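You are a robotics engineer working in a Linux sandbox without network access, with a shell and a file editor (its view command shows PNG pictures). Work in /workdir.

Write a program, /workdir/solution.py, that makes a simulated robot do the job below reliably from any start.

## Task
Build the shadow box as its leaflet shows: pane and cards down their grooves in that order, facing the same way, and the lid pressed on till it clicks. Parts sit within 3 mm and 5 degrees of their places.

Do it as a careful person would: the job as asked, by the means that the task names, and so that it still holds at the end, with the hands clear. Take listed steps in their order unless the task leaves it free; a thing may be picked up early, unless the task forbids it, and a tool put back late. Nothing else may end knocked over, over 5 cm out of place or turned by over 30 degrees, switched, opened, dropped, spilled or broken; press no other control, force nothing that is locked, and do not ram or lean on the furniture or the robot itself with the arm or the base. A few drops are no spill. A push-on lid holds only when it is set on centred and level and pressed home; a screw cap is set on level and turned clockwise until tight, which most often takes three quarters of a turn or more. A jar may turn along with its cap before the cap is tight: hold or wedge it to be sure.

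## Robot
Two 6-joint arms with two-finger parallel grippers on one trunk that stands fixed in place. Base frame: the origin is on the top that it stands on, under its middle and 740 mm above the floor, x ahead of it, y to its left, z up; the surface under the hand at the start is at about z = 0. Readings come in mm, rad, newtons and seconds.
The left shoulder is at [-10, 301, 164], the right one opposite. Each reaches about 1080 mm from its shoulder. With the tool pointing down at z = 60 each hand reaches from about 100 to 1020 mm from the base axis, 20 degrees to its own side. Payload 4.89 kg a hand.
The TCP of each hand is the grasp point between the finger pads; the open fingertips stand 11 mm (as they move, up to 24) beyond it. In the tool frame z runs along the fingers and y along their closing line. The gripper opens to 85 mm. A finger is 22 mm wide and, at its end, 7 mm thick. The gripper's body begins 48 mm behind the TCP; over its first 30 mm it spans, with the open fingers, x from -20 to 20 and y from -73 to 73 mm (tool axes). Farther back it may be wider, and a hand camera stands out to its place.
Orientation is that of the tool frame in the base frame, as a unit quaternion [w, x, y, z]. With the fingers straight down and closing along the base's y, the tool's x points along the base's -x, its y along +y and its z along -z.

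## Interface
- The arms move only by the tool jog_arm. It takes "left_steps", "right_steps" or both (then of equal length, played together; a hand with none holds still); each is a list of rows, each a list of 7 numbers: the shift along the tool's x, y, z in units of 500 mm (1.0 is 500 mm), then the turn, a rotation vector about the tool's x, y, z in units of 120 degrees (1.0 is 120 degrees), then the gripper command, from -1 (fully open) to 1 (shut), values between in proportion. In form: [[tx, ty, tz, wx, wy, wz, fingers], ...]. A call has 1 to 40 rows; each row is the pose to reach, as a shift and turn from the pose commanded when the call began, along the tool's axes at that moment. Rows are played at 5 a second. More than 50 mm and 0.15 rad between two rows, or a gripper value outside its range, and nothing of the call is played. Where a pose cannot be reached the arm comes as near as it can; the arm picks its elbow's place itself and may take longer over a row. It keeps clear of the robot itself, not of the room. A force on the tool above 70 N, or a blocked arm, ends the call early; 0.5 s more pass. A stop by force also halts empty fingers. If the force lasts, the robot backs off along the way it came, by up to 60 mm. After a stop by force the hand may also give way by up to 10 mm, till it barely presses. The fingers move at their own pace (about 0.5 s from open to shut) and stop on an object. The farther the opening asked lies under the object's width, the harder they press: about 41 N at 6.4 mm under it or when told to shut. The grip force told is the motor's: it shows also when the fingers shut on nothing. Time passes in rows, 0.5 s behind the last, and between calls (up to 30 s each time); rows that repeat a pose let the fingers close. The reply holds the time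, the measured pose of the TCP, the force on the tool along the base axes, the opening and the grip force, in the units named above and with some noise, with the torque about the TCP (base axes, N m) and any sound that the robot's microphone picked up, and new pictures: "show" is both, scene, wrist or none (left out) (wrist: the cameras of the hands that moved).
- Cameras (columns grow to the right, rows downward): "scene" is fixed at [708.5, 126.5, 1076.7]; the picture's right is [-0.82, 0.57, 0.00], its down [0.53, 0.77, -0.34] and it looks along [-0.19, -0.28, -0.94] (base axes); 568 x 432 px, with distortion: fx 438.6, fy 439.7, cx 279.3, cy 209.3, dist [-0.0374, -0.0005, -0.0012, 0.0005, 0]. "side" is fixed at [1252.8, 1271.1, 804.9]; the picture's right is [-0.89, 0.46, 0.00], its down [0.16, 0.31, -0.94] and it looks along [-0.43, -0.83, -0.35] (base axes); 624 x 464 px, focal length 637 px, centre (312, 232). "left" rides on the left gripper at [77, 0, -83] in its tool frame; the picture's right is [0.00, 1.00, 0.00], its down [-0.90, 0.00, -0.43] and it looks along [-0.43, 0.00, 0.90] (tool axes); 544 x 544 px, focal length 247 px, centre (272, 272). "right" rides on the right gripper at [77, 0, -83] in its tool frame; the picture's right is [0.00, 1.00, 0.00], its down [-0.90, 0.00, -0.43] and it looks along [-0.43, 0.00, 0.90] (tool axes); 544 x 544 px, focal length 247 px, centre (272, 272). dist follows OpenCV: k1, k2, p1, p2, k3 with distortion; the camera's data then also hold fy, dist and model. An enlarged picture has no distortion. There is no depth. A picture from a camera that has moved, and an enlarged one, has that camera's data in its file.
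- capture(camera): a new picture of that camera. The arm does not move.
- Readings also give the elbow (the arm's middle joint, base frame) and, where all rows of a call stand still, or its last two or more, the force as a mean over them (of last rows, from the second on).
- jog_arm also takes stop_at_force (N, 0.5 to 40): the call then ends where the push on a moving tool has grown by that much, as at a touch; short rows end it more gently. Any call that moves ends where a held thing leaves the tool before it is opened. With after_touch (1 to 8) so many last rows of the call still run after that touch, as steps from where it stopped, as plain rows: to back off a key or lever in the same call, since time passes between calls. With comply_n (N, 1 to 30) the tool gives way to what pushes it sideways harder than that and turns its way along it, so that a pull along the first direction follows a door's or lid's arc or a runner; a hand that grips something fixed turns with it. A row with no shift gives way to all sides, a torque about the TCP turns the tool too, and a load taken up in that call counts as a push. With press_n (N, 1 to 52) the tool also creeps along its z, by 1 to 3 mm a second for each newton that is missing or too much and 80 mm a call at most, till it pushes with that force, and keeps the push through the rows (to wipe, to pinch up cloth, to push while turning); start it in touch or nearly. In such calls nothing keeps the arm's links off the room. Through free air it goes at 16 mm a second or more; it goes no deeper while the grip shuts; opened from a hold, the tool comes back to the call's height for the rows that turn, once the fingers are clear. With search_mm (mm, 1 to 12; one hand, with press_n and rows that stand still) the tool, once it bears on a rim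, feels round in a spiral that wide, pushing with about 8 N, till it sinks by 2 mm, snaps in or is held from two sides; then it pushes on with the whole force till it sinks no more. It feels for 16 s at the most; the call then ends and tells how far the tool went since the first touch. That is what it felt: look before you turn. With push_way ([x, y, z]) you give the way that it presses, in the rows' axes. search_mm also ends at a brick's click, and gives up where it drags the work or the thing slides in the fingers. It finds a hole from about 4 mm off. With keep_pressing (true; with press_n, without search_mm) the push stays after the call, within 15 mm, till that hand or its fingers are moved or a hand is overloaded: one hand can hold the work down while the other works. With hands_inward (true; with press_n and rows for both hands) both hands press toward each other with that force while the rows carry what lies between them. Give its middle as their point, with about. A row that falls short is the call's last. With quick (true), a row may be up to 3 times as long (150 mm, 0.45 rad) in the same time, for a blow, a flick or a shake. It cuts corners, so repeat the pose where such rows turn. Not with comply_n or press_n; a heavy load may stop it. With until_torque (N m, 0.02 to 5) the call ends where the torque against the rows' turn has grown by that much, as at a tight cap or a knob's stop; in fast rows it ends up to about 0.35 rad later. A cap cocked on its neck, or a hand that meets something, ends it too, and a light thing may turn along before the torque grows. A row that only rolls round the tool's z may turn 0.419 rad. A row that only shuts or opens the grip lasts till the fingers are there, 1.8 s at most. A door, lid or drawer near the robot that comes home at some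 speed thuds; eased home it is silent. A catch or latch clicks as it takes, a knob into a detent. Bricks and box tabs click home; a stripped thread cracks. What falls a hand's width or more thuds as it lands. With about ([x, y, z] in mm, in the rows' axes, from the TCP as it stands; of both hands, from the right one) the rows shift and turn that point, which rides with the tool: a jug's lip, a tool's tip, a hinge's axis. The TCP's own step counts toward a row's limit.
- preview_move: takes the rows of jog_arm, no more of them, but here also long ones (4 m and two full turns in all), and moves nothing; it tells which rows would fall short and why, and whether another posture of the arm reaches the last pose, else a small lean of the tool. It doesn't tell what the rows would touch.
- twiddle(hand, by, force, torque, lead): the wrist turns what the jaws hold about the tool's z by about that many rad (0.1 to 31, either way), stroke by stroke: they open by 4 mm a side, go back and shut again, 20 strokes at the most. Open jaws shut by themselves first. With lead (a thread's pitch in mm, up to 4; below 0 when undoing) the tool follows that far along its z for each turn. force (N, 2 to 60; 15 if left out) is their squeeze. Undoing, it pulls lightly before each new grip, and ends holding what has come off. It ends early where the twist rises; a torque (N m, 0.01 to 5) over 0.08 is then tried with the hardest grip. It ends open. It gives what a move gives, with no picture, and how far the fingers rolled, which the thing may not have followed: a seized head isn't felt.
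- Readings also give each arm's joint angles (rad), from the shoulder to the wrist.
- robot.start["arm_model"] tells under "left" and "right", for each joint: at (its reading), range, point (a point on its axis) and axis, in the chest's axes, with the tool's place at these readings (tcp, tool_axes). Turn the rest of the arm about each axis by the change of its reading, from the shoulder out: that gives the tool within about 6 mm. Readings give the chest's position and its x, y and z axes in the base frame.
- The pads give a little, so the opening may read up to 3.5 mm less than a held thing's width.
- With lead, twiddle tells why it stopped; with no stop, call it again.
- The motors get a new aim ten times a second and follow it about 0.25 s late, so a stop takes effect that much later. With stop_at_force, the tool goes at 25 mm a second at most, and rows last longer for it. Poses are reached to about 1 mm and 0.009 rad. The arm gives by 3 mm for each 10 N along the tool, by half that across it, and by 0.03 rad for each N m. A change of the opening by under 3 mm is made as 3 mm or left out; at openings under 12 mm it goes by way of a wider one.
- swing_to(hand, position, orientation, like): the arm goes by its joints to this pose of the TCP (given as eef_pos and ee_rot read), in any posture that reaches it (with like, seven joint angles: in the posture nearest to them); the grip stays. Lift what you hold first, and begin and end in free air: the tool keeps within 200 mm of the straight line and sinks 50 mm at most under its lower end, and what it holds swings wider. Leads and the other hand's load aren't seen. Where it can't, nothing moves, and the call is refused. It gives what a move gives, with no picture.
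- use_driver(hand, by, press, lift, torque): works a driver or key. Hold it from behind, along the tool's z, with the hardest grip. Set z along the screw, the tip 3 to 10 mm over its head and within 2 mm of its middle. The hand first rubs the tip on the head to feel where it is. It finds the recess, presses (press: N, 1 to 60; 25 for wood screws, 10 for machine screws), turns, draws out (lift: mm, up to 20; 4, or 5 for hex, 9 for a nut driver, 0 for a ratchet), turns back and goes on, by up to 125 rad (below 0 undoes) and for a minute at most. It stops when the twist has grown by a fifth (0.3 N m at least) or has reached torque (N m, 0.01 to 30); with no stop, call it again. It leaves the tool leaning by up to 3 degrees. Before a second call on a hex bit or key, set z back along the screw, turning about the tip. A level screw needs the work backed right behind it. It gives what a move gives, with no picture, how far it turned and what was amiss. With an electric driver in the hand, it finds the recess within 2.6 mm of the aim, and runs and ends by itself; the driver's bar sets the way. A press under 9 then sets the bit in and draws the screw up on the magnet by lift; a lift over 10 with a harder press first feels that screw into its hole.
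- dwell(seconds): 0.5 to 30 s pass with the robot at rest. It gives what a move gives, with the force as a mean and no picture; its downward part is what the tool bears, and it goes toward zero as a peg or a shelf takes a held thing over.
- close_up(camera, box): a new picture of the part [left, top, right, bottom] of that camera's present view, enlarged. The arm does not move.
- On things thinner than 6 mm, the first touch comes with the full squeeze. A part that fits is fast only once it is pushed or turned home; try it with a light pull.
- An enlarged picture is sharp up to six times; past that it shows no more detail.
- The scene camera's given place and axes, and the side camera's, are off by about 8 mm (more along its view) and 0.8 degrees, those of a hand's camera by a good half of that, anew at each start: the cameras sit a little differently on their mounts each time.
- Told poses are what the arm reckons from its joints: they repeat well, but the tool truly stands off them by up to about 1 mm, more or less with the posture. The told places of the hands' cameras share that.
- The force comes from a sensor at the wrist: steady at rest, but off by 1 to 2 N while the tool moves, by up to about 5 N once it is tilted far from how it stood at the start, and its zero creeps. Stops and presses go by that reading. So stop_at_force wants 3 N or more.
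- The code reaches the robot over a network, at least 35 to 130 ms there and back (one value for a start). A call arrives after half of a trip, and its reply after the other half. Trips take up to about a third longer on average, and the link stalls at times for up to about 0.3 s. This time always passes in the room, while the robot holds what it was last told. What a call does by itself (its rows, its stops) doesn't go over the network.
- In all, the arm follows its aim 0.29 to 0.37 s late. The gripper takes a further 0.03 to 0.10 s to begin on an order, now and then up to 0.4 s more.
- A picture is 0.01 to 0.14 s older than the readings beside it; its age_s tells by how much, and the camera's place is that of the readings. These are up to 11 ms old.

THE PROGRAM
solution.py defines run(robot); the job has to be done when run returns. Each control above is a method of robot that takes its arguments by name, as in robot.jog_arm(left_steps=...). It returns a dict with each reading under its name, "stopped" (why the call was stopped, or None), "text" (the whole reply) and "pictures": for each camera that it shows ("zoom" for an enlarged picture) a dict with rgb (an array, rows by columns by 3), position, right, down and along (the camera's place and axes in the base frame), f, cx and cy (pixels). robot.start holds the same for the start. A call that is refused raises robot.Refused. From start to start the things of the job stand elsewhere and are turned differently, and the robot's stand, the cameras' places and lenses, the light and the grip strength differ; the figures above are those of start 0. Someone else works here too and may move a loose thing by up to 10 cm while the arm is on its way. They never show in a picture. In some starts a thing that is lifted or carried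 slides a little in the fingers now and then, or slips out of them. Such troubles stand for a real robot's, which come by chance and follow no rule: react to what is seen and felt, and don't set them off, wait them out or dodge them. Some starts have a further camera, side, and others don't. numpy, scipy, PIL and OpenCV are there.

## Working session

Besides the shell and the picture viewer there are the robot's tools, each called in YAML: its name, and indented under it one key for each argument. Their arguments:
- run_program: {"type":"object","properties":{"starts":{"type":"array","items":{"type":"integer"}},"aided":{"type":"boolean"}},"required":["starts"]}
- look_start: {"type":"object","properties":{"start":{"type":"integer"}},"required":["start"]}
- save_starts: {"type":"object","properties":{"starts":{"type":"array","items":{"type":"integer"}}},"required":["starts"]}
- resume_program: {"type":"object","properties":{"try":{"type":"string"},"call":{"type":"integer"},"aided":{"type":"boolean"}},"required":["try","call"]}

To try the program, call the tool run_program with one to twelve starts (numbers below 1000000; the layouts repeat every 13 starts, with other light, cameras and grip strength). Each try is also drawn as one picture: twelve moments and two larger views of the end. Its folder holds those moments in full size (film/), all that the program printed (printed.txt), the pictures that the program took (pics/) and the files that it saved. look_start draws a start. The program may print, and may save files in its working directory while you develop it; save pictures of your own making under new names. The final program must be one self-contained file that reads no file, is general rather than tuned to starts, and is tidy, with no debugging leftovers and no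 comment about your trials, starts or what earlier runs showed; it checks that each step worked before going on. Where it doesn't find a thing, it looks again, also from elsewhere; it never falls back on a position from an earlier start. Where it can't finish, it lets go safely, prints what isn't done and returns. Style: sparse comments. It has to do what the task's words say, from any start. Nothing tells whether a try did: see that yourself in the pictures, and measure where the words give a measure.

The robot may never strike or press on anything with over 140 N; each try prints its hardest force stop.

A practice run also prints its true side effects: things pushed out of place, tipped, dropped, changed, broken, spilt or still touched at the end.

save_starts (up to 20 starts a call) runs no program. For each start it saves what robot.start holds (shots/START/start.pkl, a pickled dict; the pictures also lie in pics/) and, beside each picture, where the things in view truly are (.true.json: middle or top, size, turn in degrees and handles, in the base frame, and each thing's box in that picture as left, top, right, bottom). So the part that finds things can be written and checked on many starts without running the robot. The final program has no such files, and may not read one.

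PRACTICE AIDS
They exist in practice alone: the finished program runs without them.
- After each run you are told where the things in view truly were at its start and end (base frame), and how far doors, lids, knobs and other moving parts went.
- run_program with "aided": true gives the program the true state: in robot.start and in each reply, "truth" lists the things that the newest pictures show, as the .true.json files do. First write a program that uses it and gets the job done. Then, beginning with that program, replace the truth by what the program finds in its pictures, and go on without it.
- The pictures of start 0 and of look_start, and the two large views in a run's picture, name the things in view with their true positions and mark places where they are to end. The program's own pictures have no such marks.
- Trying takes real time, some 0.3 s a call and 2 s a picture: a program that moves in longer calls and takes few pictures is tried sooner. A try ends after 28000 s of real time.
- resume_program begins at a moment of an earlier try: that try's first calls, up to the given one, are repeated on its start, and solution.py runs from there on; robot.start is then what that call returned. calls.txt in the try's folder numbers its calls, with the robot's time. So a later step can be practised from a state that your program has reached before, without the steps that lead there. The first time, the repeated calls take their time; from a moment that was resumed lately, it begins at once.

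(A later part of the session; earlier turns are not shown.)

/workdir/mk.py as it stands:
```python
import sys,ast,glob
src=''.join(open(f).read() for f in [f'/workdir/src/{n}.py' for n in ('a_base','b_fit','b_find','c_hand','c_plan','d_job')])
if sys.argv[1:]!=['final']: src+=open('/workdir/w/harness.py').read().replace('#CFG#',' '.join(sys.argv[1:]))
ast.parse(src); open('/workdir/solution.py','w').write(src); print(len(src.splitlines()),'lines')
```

```bash
cd /workdir && cat src/a_base.py src/c_hand.py src/c_plan.py
```

```text
"""Builds the shadow box: six cards and the pane down their grooves, then the lid.

Lengths are in mm in the base frame. A thing's own axes are x through its face
(towards the viewer), y along it and z up.
"""
from itertools import product

import cv2
import numpy as np
from scipy.ndimage import gaussian_filter1d, map_coordinates
from scipy.optimize import least_squares, minimize
from scipy.spatial import cKDTree
from scipy.spatial.distance import cdist
from scipy.spatial.transform import Rotation

# The leaflet's steps, from the back wall to the window.
ORDER = ("yellow", "pink", "teal", "blue", "purple", "black", "pane")
# Hue, its tolerance and the least saturation.
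HUES = dict(wood=(42, 23, 0.22), yellow=(50, 17, 0.32), pink=(345, 21, 0.08), teal=(165, 28, 0.2),
            blue=(222, 22, 0.25), purple=(282, 30, 0.2))
# The outline of each picture on its card: y from the middle, and height over the lower edge.
SCENERY = dict(
    yellow=[(-8.5 + 12 * np.cos(a), 70 + 12 * np.sin(a)) for a in np.linspace(0, 2 * np.pi, 7)],
    pink=[(-44, 9), (14, 66), (44, 39), (59, 59)],
    teal=[(-63, 26), (-26, 62), (9, 29), (30, 48), (63, 18)],
    blue=[(-63, 16), (-36, 28), (-6, 33), (-6, 42), (8, 54), (20, 42), (20, 32), (63, 16)],
    purple=[(-45, 8), (-20, 20), (10, 26), (28, 26), (34, 48), (41, 30), (50, 60), (60, 25)],
    black=[(-60, 38), (-48, 76), (-34, 16), (18, 16)],
    pane=[(-61, 10), (61, 10), (61, 86), (-61, 86)])
GROOVE_PITCH = 9.0
RIM = np.array([[-36, -80, 0], [-36, 80, 0], [36, 80, 0], [36, -80, 0]], float)
RIM_Z = 130.0
BOARD_Z = 9.0
SUNK = 7.0
CARD_W, CARD_H, CARD_T = 140.0, 100.0, 2.0
LID_H, LID_T, KNOB_H, KNOB_D = 12.0, 6.0, 20.0, 22.0
SHEET_W, SHEET_H = 420, 297
# The leaflet's drawings: left, top, right, bottom and shade.
SHEET_BLOCKS = [(8, 5, 192, 24, 0.6), (18, 53, 84, 110, 0.1), (28, 234, 78, 284, 0.6),
                (140, 215, 218, 286, 0.1), (266, 220, 400, 288, 0.1)]
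SHEET_BLOCKS += [(22 + 101 * (k % 4), 54 + 88 * (k // 4), 86 + 101 * (k % 4), 112 + 88 * (k // 4), 0.45)
                 for k in range(1, 8)]

DIRECTIONS = 12
LOOSE = (5,) * 6
TIP = 24.0
UP = np.array([0.0, 0.0, 1.0])
POINTING_DOWN = np.diag([-1.0, 1.0, -1.0])


class Trouble(Exception):
    """A step failed, and may be tried again."""


class DeadEnd(Exception):
    """The job can't go on."""


def turn(axis, degrees):
    return Rotation.from_euler(axis, degrees, degrees=True).as_matrix()


def wrap(degrees, period=360.0):
    return (degrees + period / 2) % period - period / 2


def attitude(yaw, lean=0.0):
    """Tool pointing down; at yaw 0 the camera is on the -x side, and lean raises that side."""
    return turn("z", yaw) @ POINTING_DOWN @ turn("y", lean)


class Pose:
    def __init__(self, p, R):
        self.p, self.R = np.array(p, float), R

    @classmethod
    def flat(cls, x, y, z, yaw):
        return cls([x, y, z], turn("z", yaw))

    @property
    def yaw(self):
        return np.degrees(np.arctan2(self.R[1, 0], self.R[0, 0]))

    @property
    def tilt(self):
        return np.degrees(np.arccos(min(abs(self.R[2, 2]), 1)))

    def __call__(self, points):
        return np.asarray(points, float) @ self.R.T + self.p

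    def __matmul__(self, other):
        return Pose(self(other.p), self.R @ other.R)

    def inverse(self):
        return Pose(-self.R.T @ self.p, self.R.T)

    def shifted(self, shift):
        return Pose(self.p + shift, self.R)

    def raised(self, height):
        return self.shifted(height * UP)

    def advanced(self, length):
        """Shifted along its own z."""
        return self.shifted(length * self.R[:, 2])

    def gap(self, other):
        """Shift and rotation vector that lead to other, in this pose's axes."""
        return self.R.T @ (other.p - self.p), Rotation.from_matrix(self.R.T @ other.R).as_rotvec()

    def toward(self, other, share):
        shift, spin = self.gap(other)
        return self @ Pose(share * shift, Rotation.from_rotvec(share * spin).as_matrix())


# ---------------------------------------------------------------- arms

def heading(pose):
    return np.degrees(np.arctan2(-pose.R[0, 1], pose.R[1, 1]))


def between(a, b, share):
    """A tool pose on the way from a to b; the wrist turns by way of yaw 0, clear of its stops."""
    yaw_a, yaw_b = heading(a), heading(b)
    tilt = Pose(a.p, turn("z", -yaw_a) @ a.R).toward(Pose(b.p, turn("z", -yaw_b) @ b.R), share)
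    return Pose(tilt.p, turn("z", yaw_a + share * (yaw_b - yaw_a)) @ tilt.R)


def tipped(point, R):
    """The tool pose with its shut fingertips at a point."""
    return Pose(point, R).advanced(-TIP)


def gripper(aperture):
    """Balls that fill the gripper and its camera: x, y, z in the tool's axes, and radius."""
    half = aperture / 2
    finger = [(x, half + 4, z, 4) for x in (-7, 0, 7) for z in range(-9, 22, 6)]
    finger += [(x, *ball) for x in (-5, 5)
               for ball in ((half + 10, -16, 10), (half + 17, -29, 16), (half / 2 + 36, -48, 16), (50, -69, 17))]
    body = [(0, 0, -85, 42), (-13, 0, -82, 44), (45, 0, -105, 25), (77, 0, -95, 30)]
    return np.r_[finger, np.multiply(finger, (1, -1, 1, 1)), body]


def placed(balls, *poses):
    return np.concatenate([np.c_[pose(balls[:, :3]), balls[:, 3]] for pose in poses])


def clearance(balls, things, brink=np.inf):
    """The least gap between the balls and the points of things or the board, which ends at x = brink."""
    board = np.hypot(np.maximum(balls[:, 0] - brink, 0), np.maximum(balls[:, 2] - BOARD_Z, 0))
    return (np.minimum(things.query(balls[:, :3])[0], board) - balls[:, 3]).min()


def apart(balls, others):
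    return (cdist(balls[:, :3], others[:, :3]) - balls[:, 3:] - others[:, 3]).min()


class Hand:
    def __init__(self, robot, side):
        self.robot, self.side = robot, side
        self.outward = 1.0 if side == "left" else -1.0
        self.reply = robot.start
        self.aperture = float(np.clip(self.read("opening"), 0, 85))
        model = robot.start["arm_model"][side]
        self.shoulder = np.add(model["point"][0], robot.start["chest position"])
        picture = robot.start["pictures"][side]
        told = np.array([picture[k] for k in ("right", "down", "along")], float)
        self.mount = np.r_[told @ (picture["position"] - self.pose.p), 0, 0, 0]
        self.told_in_tool = told @ self.pose.R
        self.aim = self.source = self.pose
        self.heard = ""

    def read(self, name):
        return np.array(self.reply[f"{self.side}_{name}"], float)

    @property
    def pose(self):
        w, x, y, z = self.read("ee_rot")
        return Pose(self.read("eef_pos"), Rotation.from_quat([x, y, z, w]).as_matrix())

    @property
    def holding(self):
        return self.aperture == 0 and self.read("opening") > 0.8

    def eye_at(self, eye, R):
        """The tool pose that puts the camera at eye."""
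        return Pose(eye - R @ self.told_in_tool.T @ self.mount[:3], R)

    def play(self, poses, **options):
        fingers = 1 - 2 * self.aperture / 85
        rows = [[float(v) for v in (*shift / 500, *spin / np.radians(120), fingers)]
                for shift, spin in map(self.aim.gap, poses)]
        self.reply = self.robot.jog_arm(**{self.side + "_steps": rows}, show="none", **options)
        self.heard += str(self.reply.get("heard") or "")
        # The joints come to rest somewhere near their aim, so the readings correct it only in part.
        stopped, miss = self.reply["stopped"], np.linalg.norm(self.pose.p - poses[-1].p)
        self.aim = self.pose if stopped or miss > 2 else poses[-1].toward(self.pose, 0.3)
        return stopped

    def move(self, goal, step=30.0, **options):
        """A straight move that eases in and out. Returns why it stopped, if it did."""
        shift, spin = self.aim.gap(between(self.aim, goal, 0.25))
        rows = 6.4 * max(np.linalg.norm(shift) / step, np.linalg.norm(spin) / 0.13)
        if rows > 37:
            return self.move(between(self.aim, goal, 0.5), step, **options) or self.move(goal, step, **options)
        shares = (1 - np.cos(np.linspace(0, np.pi, int(rows) + 2)[1:])) / 2
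        return self.play([between(self.aim, goal, s) for s in shares] + [goal], **options)

    def creep(self, goal, step, force):
        """Steady small steps that end at a touch. Returns why they stopped, if they did."""
        rows = int(np.clip(np.ceil(np.linalg.norm(goal.p - self.aim.p) / step), 1, 39))
        return self.play([self.aim.toward(goal, k / rows) for k in range(1, rows + 1)] + [goal], stop_at_force=force)

    def go(self, *goals, step=30.0, **options):
        for goal in goals:
            stopped = self.move(goal, step, **options)
            shift, spin = self.pose.gap(goal)
            if stopped or np.linalg.norm(shift) > 8 or np.linalg.norm(spin) > 0.06:
                raise Trouble(f"the {self.side} arm did not get through: {stopped or 'it fell short'}")

    def rise(self, height):
        """Straight up to a height, or as far towards it as the arm reaches."""
        least = min(self.links(self.aim)[1] - 1, 5)
        for lift in np.arange(height - self.aim.p[2], 0, -10):
            if self.links(self.aim.raised(lift))[1] > least:
                return self.go(self.aim.raised(lift))

    def settle(self, goal, point=(0, 0, TIP), within=0.45):
        """Stays at the goal till a point that rides with the tool is there, seen from above."""
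        for _ in range(6):
            if np.linalg.norm((self.pose(point) - goal(point))[:2]) < within:
                break
            self.play([goal, goal])

    def fingers(self, aperture, rows=4):
        self.aperture = aperture
        self.play([self.aim] * rows)

    def shut(self):
        self.fingers(0)
        self.source = self.aim
        if not self.holding:
            raise Trouble("the fingers shut on nothing")

    def check_hold(self, widest=CARD_T + 0.7):
        if not self.holding:
            raise Trouble("it slipped out of the fingers")
        if self.read("opening") > widest:
            raise Trouble("the fingers stand too far apart for it")

    def view(self, picture):
        view, inner = View(picture, self.pose.p, self.mount), float(self.read("opening")) / 2
        tip = TIP - 13 * (inner / 42.5) ** 2
        for side in (np.array([1, 1, 1]), np.array([1, -1, 1])):
            view.cover(self.pose(side * box([-12, inner - 1, -20], [12, inner + 11, tip])))
            view.cover(self.pose(side * box([-18, inner + 2, -60], [18, inner + 26, tip - 36])))
            view.cover(self.pose(side * box([-20, 0, -70], [20, 72, -48])))
        return view

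    def look(self, points=None, margin=12):
        """A picture, enlarged round the points if there are any."""
        if points is None:
            return self.view(self.robot.capture(camera=self.side)["pictures"][self.side])
        whole = self.robot.start["pictures"][self.side]
        axes = self.told_in_tool @ self.pose.R.T
        guess = View({**whole, **dict(zip(("right", "down", "along"), axes))}, self.pose.p, self.mount)
        uv = np.clip(guess.project(points).reshape(-1, 2), 0, guess.size)
        side = int(np.clip(np.ptp(uv, axis=0).max() + 2 * margin, guess.size.min() / 6, guess.size.min()))
        corner = np.clip((uv.min(0) + uv.max(0) - side) / 2, 0, guess.size - side).astype(int)
        part = [int(v) for v in (*corner, *(corner + side))]
        return self.view(self.robot.close_up(camera=self.side, box=part)["pictures"]["zoom"])

    def links(self, pose):
        """The arm at a tool pose as balls, and how much is to spare in its reach and its joints."""
        mirror = np.array([1, -self.outward, 1])
        base, (x, y, z) = self.shoulder * mirror, pose.R.T * mirror
        wrist = pose.p * mirror - 242 * z
        d = wrist - base
        pan = np.arctan2(d[1], d[0]) - np.arcsin(134 / max(np.hypot(d[0], d[1]), 135))
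        ahead, inward = turn("z", np.degrees(pan)).T[:2]
        link = np.cross(inward, -z)
        knuckle = wrist - 100 * link / np.linalg.norm(link)
        out, up = (knuckle - base) @ ahead, knuckle[2] - base[2]
        span = np.hypot(out, up)
        rise = np.arctan2(up, out) + np.arccos(min((425 ** 2 + span ** 2 - 392 ** 2) / (2 * 425 * span), 1))
        elbow = base + 425 * (np.cos(rise) * ahead + np.sin(rise) * UP)
        joint = knuckle - 127 * inward
        capsules = [(base + 38 * inward, base + 178 * inward, 62),
                    (base + 138 * inward, elbow + 138 * inward, 56),
                    (elbow + 20 * inward, elbow + 150 * inward, 60),
                    (elbow, joint + 0.115 * (joint - elbow), 48),
                    (joint, knuckle, 62),
                    (knuckle, wrist, 56),
                    (wrist - 20 * z, wrist + 125 * z, 45)]
        level = np.degrees(pan) + self.outward * heading(pose)
        roll = level + wrap(np.degrees(np.arctan2(-self.outward * link @ y, -link @ x)) - level)
        spare = min(800 - span, span - 200, 3.5 * (172 - abs(roll)), 300 * (np.linalg.norm(link) - 0.25))
        return np.concatenate([np.linspace([*a * mirror, r], [*b * mirror, r], 12) for a, b, r in capsules]), spare

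    def room(self, path, things):
        """The least that is to spare along a path of tool poses, in reach or towards things."""
        poses = [path[0]] + [between(a, b, s) for a, b in zip(path, path[1:]) for s in (0.25, 0.5, 0.75, 1)]
        balls, spares = zip(*map(self.links, poses))
        return min(*spares, clearance(np.concatenate(balls), things))


# ---------------------------------------------------------------- holds

def top_holds(depth):
    """Holds on a card's top edge, each with a cost. A hold is the thing's pose in the tool's axes."""
    return [(tipped(aside * attitude(yaw)[:, 0] - depth * UP, attitude(yaw, lean)).inverse(), cost)
            for lean, aside, cost in ((-10, 0, 0), (-20, 0, 3), (-20, 25, 8)) for yaw in (90, -90)]


CARD_HOLDS = top_holds(27)
SIDE_HOLDS = [(tipped([0, side * 45, -CARD_H / 2], turn("x", -side * 90) @ attitude(yaw, -10)).inverse(), 0)
              for side in (-1, 1) for yaw in (90, -90)]
LID_HOLDS = [(tipped((1 + 0.19 * lean) * UP, attitude(yaw, lean)).inverse(), lean)
             for yaw, lean in ((90, 0), (-90, 0), (0, 20), (45, 20), (-45, 20), (90, 20), (-90, 20))]
SCOOP_APERTURE = 26
SLANTS = (22, 30, 38, 45, 60, 75, 90, 105, 120, 135, 150)
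DOWNS = (-3, 0, 3, 7, 16, 32, 50, 68, 84, 93, 97, 100)

CARD_BOX = [-CARD_T / 2, -CARD_W / 2, -CARD_H], [CARD_T / 2, CARD_W / 2, 0]
CARD_BODY = solid(*CARD_BOX, 3)
HOLDER_BODY = np.concatenate([solid([-11, y - 8, -CARD_H], [11, y + 8, 16 - CARD_H], 3) for y in (-40, 40)])
LID_BODY = np.r_[solid([-36, -80, -LID_H], [36, 80, 0], 4), solid([-8, -8, 0], [8, 8, KNOB_H], 4)]
FRAME_BODY = np.concatenate([solid([-48, -92, -121], [48, 92, -109], 4)] + [
    sign * solid(corner, [36, 80, 0], 4)
    for sign in np.array([[1, 1, 1], [-1, -1, 1]]) for corner in ([31, -80, -110], [-36, 71, -110])])
SHEET_BODY = np.r_[solid([-2, -SHEET_W / 2, 0], [-2, SHEET_W / 2, SHEET_H + 3], 10),
                   Pose([0, 0, 265], turn("y", 43))(solid([0, -170, -230], [0, 170, 0], 10))]


def bedded(card, others):
    """The pose of a lying card, raised out of the holders where it seems to sink into them."""
    x, y, z = card.inverse()(others.data[others.data[:, 2] < BOARD_Z + 18]).T
    under = (np.abs(y) < CARD_W / 2 - 4) & (np.abs(z + CARD_H / 2) < CARD_H / 2 - 4)
    sunk = (x[under] * np.sign(card.R[2, 0])).max(initial=-np.inf) + CARD_T / 2
    return card.raised(sunk) if card.tilt > 60 and 0 < sunk < 4 else card


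def closes_freely(grasp, others):
    """Whether no other thing lies between the fingers there."""
    between_pads = solid([-7, -12, -9], [7, 12, 20], 4)
    return others.query(grasp(between_pads))[0].min() > 3


def scoops(card):
    """Ways to take a card by a short side: a cost, the hold, the tool's approach, and the pose in which it shuts.

    Where the tool can't lie in the card's plane, one finger goes under the edge and the card swings into line.
    The tool shuts where both fingers meet the card together, so that neither pushes it away.
    """
    for side, yaw, slant, miss in product((-1, 1), (-90, 90), SLANTS, range(-45, 46, 9)):
        R = turn("x", -side * slant) @ attitude(yaw)
        askew = R @ turn("x", miss)
        tilt = np.degrees(np.arccos(np.clip(-card.R[2] @ askew[:, 2], -1, 1)))
        for down, depth in product(DOWNS if tilt < 66 else (), (24, 17, 13, 10)):
            edge = np.array([0, side * CARD_W / 2, -down])
            tip = edge + depth * R[:, 2]
            inside = min(-tip[2], CARD_H + tip[2])
            if inside > 2:
                offset = np.clip(0.3 * miss, -9, 9)
                even = np.clip(depth * np.tan(np.radians(miss)) / 2, offset - 4.5, offset + 4.5)
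                grasp, bite = (card @ tipped(edge + askew @ [0, y, depth], askew) for y in (offset, even))
                near = grasp.shifted(-7 * card.R @ R[:, 2])
                cost = 100 / depth + abs(miss) / 12 + max(tilt - 40, 0) / 8 + abs(slant - 70) / 40
                # A fingertip near a corner has little hold; one over the window may jam across the side bar.
                cost += max(7 - inside, 0) + 3 * (inside > 20 and abs(miss) > 20)
                yield cost, tipped(tip, R).inverse(), [near.advanced(-50), near.advanced(-20), near, grasp], bite


def meeting(giver, held, hold, middle):
    """The card's pose at which the two tools lean apart evenly, each to its own side."""
    given, taken = held.R[2], hold.R[2]
    y, z = (v / np.linalg.norm(v) for v in (giver.outward * (taken - given), -taken - given))
    return Pose(middle, np.array([np.cross(y, z), y, z])).advanced(CARD_H / 2)


def lookouts(card, hold):
    return [card @ hold.inverse().advanced(-110).shifted([x, 0, 0]) for x in (-75, 75)]
```

```bash
cd /workdir && cat w/harness.py && cat w/lu.sh
```

```text
# ---- practice harness
import pickle as _pk, sys as _sys, os as _os, re as _re, builtins as _bi, resource as _res
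np.set_printoptions(precision=1,suppress=True,linewidth=200)
_m=_re.search(r'start(\d+)',_os.getcwd()); SEED=int(_m.group(1)) if _m else 0
_rng=np.random.default_rng(SEED)
CFG=dict(drops={},fast=False,last=None,offs={},first=0,yaws=None)
#CFG#
_out=open('log.txt','w',buffering=1)
def _p(*a): _bi.print(*a,file=_out)
def print(*a): _p('PRINT',*a); _bi.print(*(str(x)[:110] for x in a))
class _Log:
    def __init__(s, robot):
        st=dict(robot.start)
        if CFG['first']:
            st['pictures']={c:robot.capture(camera=c)['pictures'][c] for c in('left','right')}
            if 'arm_model' not in st: st['arm_model']=_pk.load(open('/workdir/runs/014_start129/log.pkl','rb'))['arm_model']
        s._r=robot; s.start=st; s.Refused=robot.Refused; s.truth={}; s.n=0; s._t(robot.start); s.drop=None; s.f=open('log.pkl','wb'); _pk.dump(st,s.f)
    def _t(s,r):
        t=r.get('truth') or []
        for o in (t['things'] if isinstance(t,dict) else t):
            old=s.truth.get(o['name']); s.truth[o['name']]=o
            if not old or np.linalg.norm(np.subtract(old['centre'],o['centre']))<=2.5: continue
            if _part[0] not in o['name'] or CFG['first']: _p('   [moved]',s.n,o['name'],old['centre'],o['centre'],o['yaw'],o['tilt'])
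    def __getattr__(s,name):
        f=getattr(s._r,name)
        def call(**k):
            key=next((x for x in k if x.endswith('_steps')),None); cut=False
            if name=='jog_arm' and s.drop is not None and k[key][0][6]>0.99 and max(abs(v) for v in k[key][-1][:3])>0.04:
                rows=k[key]
                if s.drop<len(rows):
                    rows=[r[:6]+[0.66 if _part[0]!='lid' else 0.1] if i>=s.drop else r for i,r in enumerate(rows)][:s.drop+3]; k[key]=rows+[rows[-1]]*3; cut=True; s.drop=None
                else: s.drop-=len(rows)
            r=f(**k); s.n+=1
            if cut:
                r=f(**{key:[[0]*6+[1]]*4},show='none'); s.n+=1; r['stopped']='let go by the harness'
            s._t(r); keep={**r,'pictures':{c:{**p,'rgb':cv2.imencode('.png',np.asarray(p['rgb']))[1].tobytes()} for c,p in (r.get('pictures') or {}).items()}}
            _pk.dump((name,k,keep),s.f); s.f.flush()
            if r.get('stopped'):
                side=key[:-6] if key else k.get('hand')
                _p('   [stop]',s.n,r['stopped'][:90],r.get(side+'_eef_pos'),r.get(side+'_wrist_force'),r.get(side+'_wrist_torque'))
            if r.get('heard'): _p('   [heard]',s.n,r['heard'])
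            return r
        return call
    def tag(s,t): _pk.dump(('tag',t,None),s.f)
_R=[None]; _part=['-']; _fast=[False]
def _truth(key):
    return next((o for n,o in _R[0].truth.items() if key in n),None)
def _wrap(cls,name,after=None,before=None):
    f=getattr(cls,name)
    def g(self,*a,**k):
        if before: before(self,*a,**k)
        r=f(self,*a,**k)
        if after: after(self,r,*a,**k)
        return r
    setattr(cls,name,g)
def _key(sh): return 'box frame' if sh is FRAME else 'box lid' if sh is LID else sh.colour
def _mid(sh): return [0,0,-60 if sh is FRAME else 4.5 if sh is LID else -50]
def _true_pose(sh):
    t=_truth(_key(sh)); return Pose.flat(*np.subtract(t['centre'],_mid(sh)),wrap(t['yaw']-90,180))
class _Dummy:
    def cover(s,*a): pass
_look=Hand.look
def _hlook(h,*a,**k):
    who=_sys._getframe(1).f_code.co_name
    if _fast[0] and who not in('calibrate','circle','show','seated','survey','<listcomp>'): return _Dummy()
    _R[0].tag(('mount',h.side,h.mount.copy())); _R[0].tag(who+' '+_part[0]); return _look(h,*a,**k)
Hand.look=_hlook
def _report(who,sh,pose,sure):
    t=_truth(_key(sh)); extra=''
    if t: extra=f"err {pose(_mid(sh))-t['centre']} {wrap(pose.yaw-t['yaw']+90,180):.1f} tilt {t['tilt']}"
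    _p(f'  {_R[0].n} {who} {_key(sh)} {pose.p} {pose.yaw:.1f} sure {sure:.2f} {extra}')
_find=Shape.find
def _sfind(sh,views,*a,**k):
    if isinstance(views[0],_Dummy): return _true_pose(sh),0.8
    r=_find(sh,views,*a,**k); who=_sys._getframe(1).f_code.co_name
    if who not in('fit_mount','<genexpr>'): _report(who,sh,*r)
    return r
Shape.find=_sfind
_wrap(Shape,'hunt',lambda sh,r,*a:_report('hunt',sh,*r))
_fb=find_brink
def find_brink(*a):
    r=_fb(*a); _p('  brink',r); return r
_sig=shows_in_groove
def shows_in_groove(view,colour,seat):
    if isinstance(view,_Dummy): return float(abs(_truth(colour)['centre'][2]-73)<3 and np.linalg.norm((seat.p-_truth(colour)['centre'])[:2])<4)
    r=_sig(view,colour,seat); _p('  strip',round(r,2)); return r
_rwr=right_way_round
def right_way_round(*a):
    r=_rwr(*a); _p('  lies n',r.R[:,0].round(2).tolist(),'up',r.R[:,2].round(2).tolist(),'corners',r(box(*CARD_BOX))[[0,1,5,4],2].round()); return r
_wrap(Job,'choose',lambda j,r,*a:_p('  chose',r[0].side,round(heading(r[1].inverse())),r[1].inverse().p,'room',round(r[0].room([p@r[1].inverse() for p in a[1]],j.leaflet))))
def _held(h,held,label):
    t=_truth(_part[0] if _part[0]!='lid' else 'box lid')
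    if t: _p(' ',_R[0].n,label,h.side,'off',t['centre']-(h.pose@held)([0,0,-50 if _part[0]!='lid' else 4.5]),'tilt',t['tilt'],'tip',held.inverse()([0,0,24]),'tool z',h.pose.R[:,2].round(2).tolist(),'grip',h.read('finger_force'),h.read('opening'))
_wrap(Job,'grip',lambda j,r,h,*a:_held(h,r,'grip'))
_wrap(Job,'remeasure',lambda j,r,*a:_held(j.hand,r,'remeasured'))
_wrap(Job,'scoop',lambda j,r,*a:_held(j.hand,r,'scooped'))
_wrap(Hand,'shut',lambda h,r:_p('  shut',_R[0].n,h.side,h.pose.p,h.pose.R[:,2].round(2).tolist(),'F',h.read('wrist_force'),'open',h.read('opening')) if h.pose.tilt>22 else 0)
_sc=Job.scoop
def _scoop(j,card,*things):
    _R[0].tag(('state',dict(card=(card.p,card.R),frame=(j.frame.p,j.frame.R),lid=j.lid and (j.lid.p,j.lid.R),stands={c:s and (s.p,s.R) for c,s in j.stands.items()},groove=j.groove,leaflet=j.leaflet.data),None))
    return _sc(j,card,*things)
Job.scoop=_scoop
_pc=Job.put_card
def _put(j,held):
    off=CFG['offs'].pop(j.groove,None)
    if off is not None: _p('  offset',off); held=held@Pose([0,0,-14],turn('x',off[3]))@Pose(np.add(off[:3],[0,0,14]),np.eye(3))
    return _pc(j,held)
Job.put_card=_put
class _Done(Exception): pass
_pk_card=Job.pick_card
def _pick(j):
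    way=CFG.get('topple',{}).pop(j.groove,None)
    if way is None: return _pk_card(j)
    h0=Hand.go
    def go(h,*g,**k):
        if _sys._getframe(1).f_code.co_name=='pick_card': g=(h.aim.raised(24),)
        return h0(h,*g,**k)
    Hand.go=go
    try: held=_pk_card(j)
    finally: Hand.go=h0
    h=j.hand; s=j.stands[ORDER[j.groove]]; u=_rng.uniform
    foot=s.shifted([np.sign(way)*(u(-6,-3) if abs(way)==1 else u(4,8)),u(-5,5),-100+17.5]); card=foot@Pose([0,0,0],turn('z',u(-3,3))@turn('y',12*np.sign(way)))@Pose([0,0,100],np.eye(3))
    _p('  topple',way); h.go(card@held.inverse()); h.fingers(24); h.go((card.advanced(45))@held.inverse(),step=10); _fast[0]=False
    raise Trouble('toppled by the harness')
Job.pick_card=_pick
_fit_card=Job.fit_card
_loc=Job.locate
Job.locate=lambda j,sh,*a: None if sh.colour in ORDER[:CFG['first']] else _loc(j,sh,*a)
def _fc(j,g):
    if g<CFG['first']: return
    if g==CFG['first'] and CFG.get('stand'):
        j.stands[ORDER[g]]=Pose.flat(*CFG['stand'],109,0); _pick=j.pick_card
        def _once():
            j.pick_card=_pick; raise Trouble('harness')
        j.pick_card=_once
    _part[0]=ORDER[g]; _p('==',ORDER[g],_R[0].n,_res.getrusage(0).ru_maxrss//1024,'MB'); _R[0].drop=CFG['drops'].get(g); _fast[0]=CFG['fast'] and g not in CFG.get('topple',{}) and g not in CFG['drops'] and g not in CFG['offs']
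    if g in CFG['drops']: _p('  drop at row',_R[0].drop)
    try: _fit_card(j,g)
    except DeadEnd as e:
        if not CFG.get('goon'): raise
        print('DEAD',ORDER[g],e); j.clear()
    finally:
        t=_truth(ORDER[g]); f=_truth('box frame')
        if t: _p('  end',np.subtract(t['centre'],f['centre']),t['yaw'],t['tilt'])
    if g==CFG['last']: raise _Done
Job.fit_card=_fc
def _bl(j): _part[0]='lid'; _fast[0]=False; _R[0].drop=CFG['drops'].get(7); _p('== lid',_R[0].n)
_wrap(Job,'fit_lid',None,_bl)
def _bc(j): _fast[0]=False
_wrap(Job,'clear',None,_bc)
_fm=fit_mount
def fit_mount(views,frame,mount):
    r=_fm(views,frame,mount); d=r[0]-mount; _p('  mount',d[:3],np.degrees(d[3:]),r[1].p,round(r[1].yaw,2),round(r[2],2)); return r
def _creep(h,*a,**k):
    L=_sys._getframe(2)
    if L.f_code.co_name.startswith(('put','lower')): _held(h,L.f_locals['held'],'slide')
_wrap(Hand,'creep',before=_creep)
_run=run
def run(robot):
    r=_R[0]=_Log(robot)
    try: _run(r)
    except _Done: pass
    finally: _p('END',r.n,_res.getrusage(0).ru_maxrss//1024,'MB')
#!/bin/bash
# log without routine lines
for r in "$@"; do echo "#### $r"; sed -n '/^==/,$p' runs/$r/log.txt | grep -v 'chose\|see_frame.*sure 0.[6-9]\|strip\|slide\|see_stand.*sure 0.[5-9]\|grip .*off' | cut -c1-${W:-200} | sed -n "${R:-1,70}p"; done
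```

```bash
cd /workdir && cp -r src src_v8 && python3 mk.py "CFG.update(offs={g:(0,_rng.normal(0,0.7),_rng.uniform(3,10),_rng.choice([-1,1])*_rng.uniform(2,6)) for g in range(7)},fast=True,goon=True)"
```

```text
1528 lines
```

run_program:
  starts: [209,211,213]
  aided: true

```text
start 209: the program ran to its end; ended at 1266 s after 526 calls; force stops 0; side effects: none; picture: runs/025_start209/film.png
truly, at the start (base frame, mm): shadow box frame middle [445.0, -50.0, 70.0], turned 90.0 degrees; white rimmed pane middle [571.0, 170.0, 59.0], turned 90.0 degrees; black scenery card middle [501.0, -270.0, 59.0], turned 90.0 degrees; purple scenery card middle [471.0, 170.0, 59.0], turned 90.0 degrees; blue scenery card middle [580.0, -270.0, 59.0], turned 90.0 degrees; teal scenery card middle [420.0, -270.0, 59.0], turned 90.0 degrees; pink scenery card middle [370.0, 170.0, 59.0], turned 90.0 degrees; yellow scenery card middle [341.0, -270.0, 59.0], turned 90.0 degrees; shadow box lid middle [601.0, -54.0, 26.0], turned -76.0 degrees; shadow box board middle [470.0, -50.0, 13.0], turned 90.0 degrees; shadow box leaflet middle [183.0, -120.0, 133.0], turned 89.0 degrees
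truly, at the end (base frame, mm): shadow box frame middle [445.0, -51.0, 70.0], turned 90.0 degrees; white rimmed pane middle [472.0, -51.0, 73.0], turned 90.0 degrees; black scenery card middle [463.0, -50.0, 73.0], turned 90.0 degrees; purple scenery card middle [454.0, -50.0, 73.0], turned 90.0 degrees; blue scenery card middle [445.0, -51.0, 73.0], turned 90.0 degrees; teal scenery card middle [436.0, -51.0, 73.0], turned 90.0 degrees; pink scenery card middle [427.0, -51.0, 73.0], turned 90.0 degrees; yellow scenery card middle [418.0, -51.0, 73.0], turned 90.0 degrees; shadow box lid middle [445.0, -51.0, 141.0], turned -90.0 degrees
pane: it does not go into its groove
lid: it bears on the rim
lid: the left arm did not get through: stopped in row 5 (left hand): the held thing left the tool; the command

start 211: the program ran to its end; ended at 718 s after 311 calls; force stops 0; side effects: none; picture: runs/025_start211/film.png
truly, at the start (base frame, mm): shadow box frame middle [445.0, 100.0, 70.0], turned 90.0 degrees; white rimmed pane middle [572.0, 320.0, 59.0], turned 90.0 degrees; black scenery card middle [501.0, -120.0, 59.0], turned 90.0 degrees; purple scenery card middle [472.0, 320.0, 59.0], turned 90.0 degrees; blue scenery card middle [580.0, -120.0, 59.0], turned 90.0 degrees; teal scenery card middle [420.0, -120.0, 59.0], turned 90.0 degrees; pink scenery card middle [370.0, 320.0, 59.0], turned 90.0 degrees; yellow scenery card middle [341.0, -120.0, 59.0], turned 90.0 degrees; shadow box lid middle [583.0, 122.0, 26.0], turned -97.0 degrees; shadow box leaflet middle [178.0, -7.0, 133.0], turned 93.0 degrees; shadow box board middle [470.0, 100.0, 13.0], turned 90.0 degrees
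truly, at the end (base frame, mm): shadow box frame middle [445.0, 100.0, 70.0], turned 90.0 degrees; white rimmed pane middle [472.0, 100.0, 73.0], turned 89.0 degrees; black scenery card middle [463.0, 101.0, 73.0], turned 90.0 degrees; purple scenery card middle [454.0, 101.0, 73.0], turned 90.0 degrees; blue scenery card middle [445.0, 100.0, 73.0], turned 90.0 degrees; teal scenery card middle [436.0, 101.0, 73.0], turned 90.0 degrees; pink scenery card middle [427.0, 99.0, 73.0], turned 90.0 degrees; yellow scenery card middle [418.0, 100.0, 73.0], turned 90.0 degrees; shadow box lid middle [445.0, 100.0, 141.0], turned -90.0 degrees

start 213: the program ran to its end; ended at 734 s after 292 calls; force stops 0; side effects: none; picture: runs/025_start213/film.png
truly, at the start (base frame, mm): shadow box frame middle [445.0, 100.0, 70.0], turned 90.0 degrees; white rimmed pane middle [576.0, 304.0, 59.0], turned 91.0 degrees; black scenery card middle [510.0, -137.0, 59.0], turned 91.0 degrees; purple scenery card middle [476.0, 303.0, 59.0], turned 91.0 degrees; blue scenery card middle [589.0, -136.0, 59.0], turned 91.0 degrees; teal scenery card middle [429.0, -137.0, 59.0], turned 91.0 degrees; pink scenery card middle [375.0, 302.0, 59.0], turned 91.0 degrees; yellow scenery card middle [350.0, -138.0, 59.0], turned 91.0 degrees; shadow box lid middle [587.0, 84.0, 26.0], turned 91.0 degrees; shadow box board middle [477.0, 83.0, 13.0], turned 91.0 degrees
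truly, at the end (base frame, mm): shadow box frame middle [445.0, 100.0, 70.0], turned 90.0 degrees; white rimmed pane middle [472.0, 98.0, 73.0], turned 90.0 degrees; black scenery card middle [463.0, 101.0, 73.0], turned 90.0 degrees; purple scenery card middle [454.0, 98.0, 73.0], turned 89.0 degrees; blue scenery card middle [445.0, 99.0, 73.0], turned 90.0 degrees; teal scenery card middle [436.0, 99.0, 73.0], turned 90.0 degrees; pink scenery card middle [427.0, 100.0, 73.0], turned 90.0 degrees; yellow scenery card middle [418.0, 100.0, 73.0], turned 89.0 degrees; shadow box lid middle [445.0, 100.0, 141.0], turned 89.0 degrees
```

```bash
cd /workdir && sed -n '/^==/,$p' runs/025_start209/log.txt | grep -v 'chose\|see_frame.*sure 0.[6-9]\|strip\|see_stand.*sure 0.[5-9]\|grip .*off' | cut -c1-190 | head -150
```

```text
== yellow 28 363 MB
  offset (0, -0.2209052558142552, 7.0868333881310654, np.float64(-2.043552021390266))
  44 slide left off [-0.1  1.1 -6.9] tilt 2 tip [ -0.3   1.1 -34.6] tool z [0.0, -0.13, -0.99] grip 34.0 2.1
   [stop] 45 stopped in row 12 (left hand): the force on the tool changed by as much as was asked; the  [417.8, -46.9, 222.3] [0.2, -0.8, 0.7] [-0.02, -0.03, 0.0]
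  51 hunt yellow [489.7 125.6 347. ] 0.6 sure 0.75 err [-0.3  0.7  1.4] -0.4 tilt 34
  52 remeasured left off [-0.8 -0.7 -1.4] tilt 34 tip [ -0.3   0.6 -28.7] tool z [0.0, -0.69, -0.72] grip 34.4 2.1
  55 slide left off [ 0.   0.2 -1.4] tilt 0 tip [ -0.3   0.6 -28.7] tool z [0.0, -0.17, -0.98] grip 34.3 2.1
  end [-27.   0.   3.] 90.0 0
== pink 64 363 MB
  offset (0, -0.06739202202494114, 8.186664123489127, np.float64(5.035047715339001))
  76 slide left off [-0.1 -2.7 -8. ] tilt 5 tip [ -0.2  -0.8 -35. ] tool z [-0.0, -0.25, -0.97] grip 33.2 1.6
   [stop] 77 stopped in row 13 (left hand): the force on the tool changed by as much as was asked; the  [427.0, -44.8, 220.5] [0.2, 0.5, 0.8] [-0.08, -0.01, 0.02]
  84 hunt pink [489.4 135.2 333.3] -179.7 sure 0.75 err [-0.3  0.5 -0.1] 0.3 tilt 53
  85 remeasured left off [ 0.1 -0.5  0.1] tilt 53 tip [ -0.2   0.5 -27.2] tool z [0.0, -0.68, -0.74] grip 33.6 1.6
  89 slide left off [ 0.1  0.5 -0.7] tilt 0 tip [ -0.2   0.5 -27.2] tool z [-0.0, -0.17, -0.98] grip 33.6 1.6
  end [-18.   0.   3.] 90.0 0
== teal 98 363 MB
  offset (0, -0.8781916774631514, 3.771904761429863, np.float64(-5.377658150004362))
  107 slide left off [-0.1  4.8 -3.9] tilt 5 tip [ -0.1   2.3 -30.6] tool z [0.0, -0.08, -1.0] grip 33.6 1.6
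   [stop] 108 stopped in row 19 (left hand): the force on the tool changed by as much as was asked; the  [436.2, -47.1, 220.0] [-0.3, -0.4, 0.9] [0.01, -0.03, 0.04]
  114 hunt teal [490.3 129.7 346.8] 0.2 sure 0.79 err [0.1 0.1 0.4] 0.2 tilt 32
  115 remeasured left off [-0.5 -0.1 -0.4] tilt 32 tip [ -0.1  -0.1 -27.9] tool z [-0.0, -0.68, -0.74] grip 33.9 1.6
  119 slide left off [-0.3  0.3 -0.9] tilt 0 tip [ -0.1  -0.1 -27.9] tool z [-0.0, -0.18, -0.98] grip 34.2 1.6
  end [-9.  0.  3.] 90.0 0
== blue 128 363 MB
  offset (0, 0.8055049515182569, 3.325090852420753, np.float64(-3.246030328752758))
  143 slide left off [-0.8  1.5 -3.5] tilt 3 tip [ -1.1  -0.3 -30.9] tool z [-0.01, -0.29, -0.96] grip 33.3 1.6
   [stop] 144 stopped in row 15 (left hand): the force on the tool changed by as much as was asked; the  [443.7, -44.1, 221.2] [0.7, 0.3, 0.9] [-0.03, 0.04, 0.02]
  151 hunt blue [489.8 140.2 334.7] -179.6 sure 0.66 err [0.2 0.2 1. ] 0.4 tilt 62
  152 remeasured left off [ 0.6 -0.2 -1. ] tilt 62 tip [ -1.1  -1.4 -27.9] tool z [0.0, -0.67, -0.75] grip 34.3 1.6
  157 slide left off [-1.  -0.7 -0.1] tilt 1 tip [ -1.1  -1.4 -27.9] tool z [0.0, -0.33, -0.94] grip 33.5 1.6
  end [ 0. -1.  3.] 90.0 0
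== purple 166 363 MB
  offset (0, 0.21131022181320977, 6.113752423238599, np.float64(2.4037055177922335))
  177 slide left off [ 0.3 -1.5 -6.4] tilt 2 tip [  0.1  -0.4 -33.1] tool z [-0.0, -0.22, -0.98] grip 34.0 1.6
   [stop] 178 stopped in row 12 (left hand): the force on the tool changed by as much as was asked; the  [454.2, -45.9, 223.8] [0.4, 0.5, 1.3] [-0.1, 0.04, 0.0]
  185 hunt purple [489.7 136.6 334.7] -180.0 sure 0.66 err [-0.1  0.3  0.2] 0.0 tilt 54
  186 remeasured left off [-0.2 -0.3 -0.2] tilt 54 tip [  0.1   0.5 -27.3] tool z [0.0, -0.69, -0.72] grip 34.1 1.6
  193 slide left off [ 0.1 -1.7 -3.8] tilt 2 tip [  0.1   0.5 -27.3] tool z [-0.0, -0.17, -0.99] grip 34.7 1.6
   [stop] 194 stopped in row 14 (left hand): the force on the tool changed by as much as was asked; the  [454.4, -45.8, 227.3] [0.2, 0.2, 0.7] [-0.11, 0.0, 0.02]
  201 hunt purple [490.1 138.3 337.2] 179.9 sure 0.74 err [0.2 0.5 1. ] 0.9 tilt 53
  202 remeasured left off [-0.4 -0.5 -1. ] tilt 53 tip [  0.1   1.  -24.1] tool z [0.0, -0.71, -0.71] grip 34.0 1.6
  210 slide left off [-0.1  0.4 -1.2] tilt 0 tip [  0.1   1.  -24.1] tool z [-0.0, -0.13, -0.99] grip 33.6 1.6
  end [9. 1. 3.] 90.0 0
== black 219 363 MB
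  offset (0, 0.351414448592686, 6.659102655651521, np.float64(2.5025353500556444))
  234 slide left off [-0.3 -1.6 -7.3] tilt 2 tip [  0.1  -0.7 -33. ] tool z [-0.01, -0.22, -0.98] grip 34.2 1.6
   [stop] 235 stopped in row 11 (left hand): the force on the tool changed by as much as was asked; the  [462.9, -46.7, 224.2] [0.8, 0.3, 1.3] [-0.11, 0.07, 0.01]
  242 hunt black [489.8 133.9 333.5] 179.7 sure 0.56 err [-0.3 -1.5  0.6] 0.7 tilt 50
  243 remeasured left off [ 1.2  1.5 -0.6] tilt 50 tip [  0.1   1.5 -24.7] tool z [0.0, -0.69, -0.72] grip 34.1 1.6
  249 slide left off [ 0.1 -6.  -2.7] tilt 4 tip [  0.1   1.5 -24.7] tool z [-0.01, -0.12, -0.99] grip 33.9 2.1
   [stop] 250 stopped in row 17 (left hand): the force on the tool changed by as much as was asked; the  [463.5, -46.3, 227.0] [0.9, 0.2, 0.9] [-0.04, 0.09, 0.02]
  256 hunt black [489.  126.6 350.7] 0.4 sure 0.70 err [-0.6  0.5  0.3] 0.4 tilt 41
  257 remeasured left off [-0.2 -0.5 -0.3] tilt 41 tip [  0.1   5.5 -22.4] tool z [0.01, -0.68, -0.73] grip 34.2 2.1
  260 slide left off [-0.7 -0.1 -0.9] tilt 1 tip [  0.1   5.5 -22.4] tool z [-0.0, -0.05, -1.0] grip 33.9 2.1
  end [18.  1.  3.] 90.0 0
== pane 269 363 MB
  offset (0, 0.24465521833071818, 4.527789265806548, np.float64(5.07644299988924))
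  283 slide left off [-0.6 -3.1 -4.2] tilt 5 tip [ -0.4  -1.6 -31.5] tool z [0.0, -0.26, -0.96] grip 34.3 2.1
   [stop] 284 stopped in row 16 (left hand): the force on the tool changed by as much as was asked; the  [471.2, -45.8, 219.9] [0.5, 0.3, 1.2] [-0.08, 0.02, 0.02]
  291 hunt pane [490.7 132.3 333.6] -179.9 sure 0.54 err [ 0.6 -0.7  1.6] -0.9 tilt 53
  292 remeasured left off [ 0.6  0.7 -1.6] tilt 53 tip [ -0.4  -2.6 -22.2] tool z [0.0, -0.67, -0.74] grip 34.6 2.1
  302 slide left off [-0.8 -0.8 -0.1] tilt 0 tip [ -0.4  -2.6 -22.2] tool z [-0.0, -0.19, -0.98] grip 34.6 2.1
   [stop] 303 stopped in row 16 (left hand): the force on the tool changed by as much as was asked; the  [471.7, -49.9, 230.7] [0.2, 0.3, 0.4] [0.01, 0.0, 0.03]
  310 hunt pane [490.5 141.7 337.4] 179.7 sure 0.71 err [ 0.2 -0.3  0.8] -0.3 tilt 55
  311 remeasured left off [ 0.3  0.3 -0.8] tilt 55 tip [ -0.4  -1.9 -22.2] tool z [-0.0, -0.7, -0.71] grip 34.5 2.1
  321 slide left off [-0.4 -5.4 -5. ] tilt 5 tip [ -0.4  -1.9 -22.2] tool z [0.0, -0.18, -0.98] grip 34.8 2.1
   [stop] 322 stopped in row 16 (left hand): the force on the tool changed by as much as was asked; the  [471.8, -47.0, 230.5] [0.4, -0.1, 1.4] [-0.06, 0.05, 0.01]
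  329 hunt pane [489.9 136.4 335.4] 180.0 sure 0.52 err [-0.2 -0.8  0.9] -0.0 tilt 48
  330 remeasured left off [ 0.7  0.8 -0.9] tilt 48 tip [ -0.4   0.9 -16.9] tool z [-0.0, -0.7, -0.71] grip 34.2 2.1
  334 slide left off [-0.6 -1.8 -0. ] tilt 0 tip [ -0.4   0.9 -16.9] tool z [-0.0, -0.06, -1.0] grip 34.0 2.1
   [stop] 335 stopped in row 15 (left hand): the force on the tool changed by as much as was asked; the  [471.3, -49.8, 236.4] [0.1, -0.2, 0.9] [0.05, 0.01, 0.01]
PRINT pane: it does not go into its groove
   [stop] 343 stopped in row 10 (left hand): the force on the tool changed by as much as was asked; the  [571.5, 172.8, 138.2] [-0.1, -0.4, 1.2] [0.09, -0.01, 0.03]
  357 hunt pane [467.  162.5  25.3] -142.3 sure 0.52 err [ 0.  -0.3 -0.1] 37.7 tilt 90
  364 hunt pane [467.2 162.8  25.9] -153.3 sure 0.81 err [ 0.2  0.1 -0. ] 26.7 tilt 90
  lies n [-0.0, -0.0, 1.0] up [-1.0, -0.01, -0.0] corners [25. 25. 25. 25.]
  shut 377 left [559.9 239.8  40.6] [0.0, -0.72, -0.7] F [0.3 1.2 2.1] open 8.7
  379 scooped left off [ 0.3 -0.6 -1.7] tilt 90 tip [  0.  60. -93.] tool z [0.01, -0.71, -0.71] grip 34.6 2.1
  384 hunt pane [490.3  60.7 341.2] -0.3 sure 0.70 err [ 0.4 -0.1 -0.1] 0.7 tilt 50
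  shut 393 right [490.7  66.3 342.2] [0.0, 0.64, -0.77] F [ 0.1 -1.3  0.6] open 2.1
  404 slide right off [ 0.3 -0.1 -0.2] tilt 1 tip [  0.4   0.2 -27.3] tool z [-0.0, -0.16, -0.99] grip 34.2 2.1
  end [27.  0.  3.] 90.0 0
== lid 413
  417 pick_lid box lid [601.3 -54.1  21.7] 13.7 sure 0.80 err [ 0.3 -0.1  0.2] -0.3 tilt 0
  419 pick_lid box lid [601.3 -53.9  21.7] 13.7 sure 0.84 err [0.3 0.1 0.2] -0.3 tilt 0
  433 slide left off [-0.2  0.7  0.1] tilt 0 tip [-0.3 -0.1  1.2] tool z [0.01, 0.0, -1.0] grip 40.5 21.6
   [stop] 434 stopped in row 9 (left hand): the force on the tool changed by as much as was asked; the c [443.8, -50.8, 167.5] [0.4, 0.2, 1.1] [-0.02, 0.09, -0.02]
PRINT lid: it bears on the rim
  453 hunt box lid [602.  -52.9  21.2] 17.0 sure 0.58 err [ 0.1  0.1 -0.3] 0.0 tilt 0
  459 hunt box lid [601.7 -53.1  21.8] 17.0 sure 0.79 err [-0.3 -0.1  0.3] 0.0 tilt 0
  463 pick_lid box lid [602.1 -53.1  21.5] 17.1 sure 0.81 err [ 0.1 -0.1 -0. ] 0.1 tilt 0
  465 pick_lid box lid [601.9 -53.3  21.9] 17.1 sure 0.80 err [-0.1 -0.3  0.4] 0.1 tilt 0
   [stop] 473 stopped in row 5 (left hand): the held thing left the tool; the commanded pose is now the  [573.9, -51.0, 269.6] [0.2, 0.1, -0.4] [-0.01, 0.04, -0.01]
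   [heard] 473 thud
PRINT lid: the left arm did not get through: stopped in row 5 (left hand): the held thing left the tool; the commanded pose is now the measured one
  489 hunt box lid [574.8 -36.8  20.9] 13.1 sure 0.61 err [-0.2  0.2 -0.6] 0.1 tilt 0
  496 hunt box lid [574.6 -36.8  21.1] 13.1 sure 0.69 err [-0.4  0.2 -0.4] 0.1 tilt 0
  500 pick_lid box lid [575.  -37.1  21.4] 13.1 sure 0.81 err [-0.  -0.1 -0.1] 0.1 tilt 0
  502 pick_lid box lid [574.6 -37.2  21.8] 13.2 sure 0.80 err [-0.4 -0.2  0.3] 0.2 tilt 0
  512 slide left off [-0.5 -0.4  0.6] tilt 0 tip [-0.1 -0.3  1.4] tool z [0.0, -0.0, -1.0] grip 40.8 22.1
   [stop] 513 stopped in row 11 (left hand): the force on the tool changed by as much as was asked; the  [445.0, -51.0, 162.9] [0.5, 0.6, 0.9] [-0.01, 0.11, 0.01]
   [heard] 514 snap
  518 lid_is_on box lid [445.1 -51.  136.9] 0.0 sure 0.83 err [ 0.1 -0.   0.4] 0.0 tilt 0
END 526 463 MB
```

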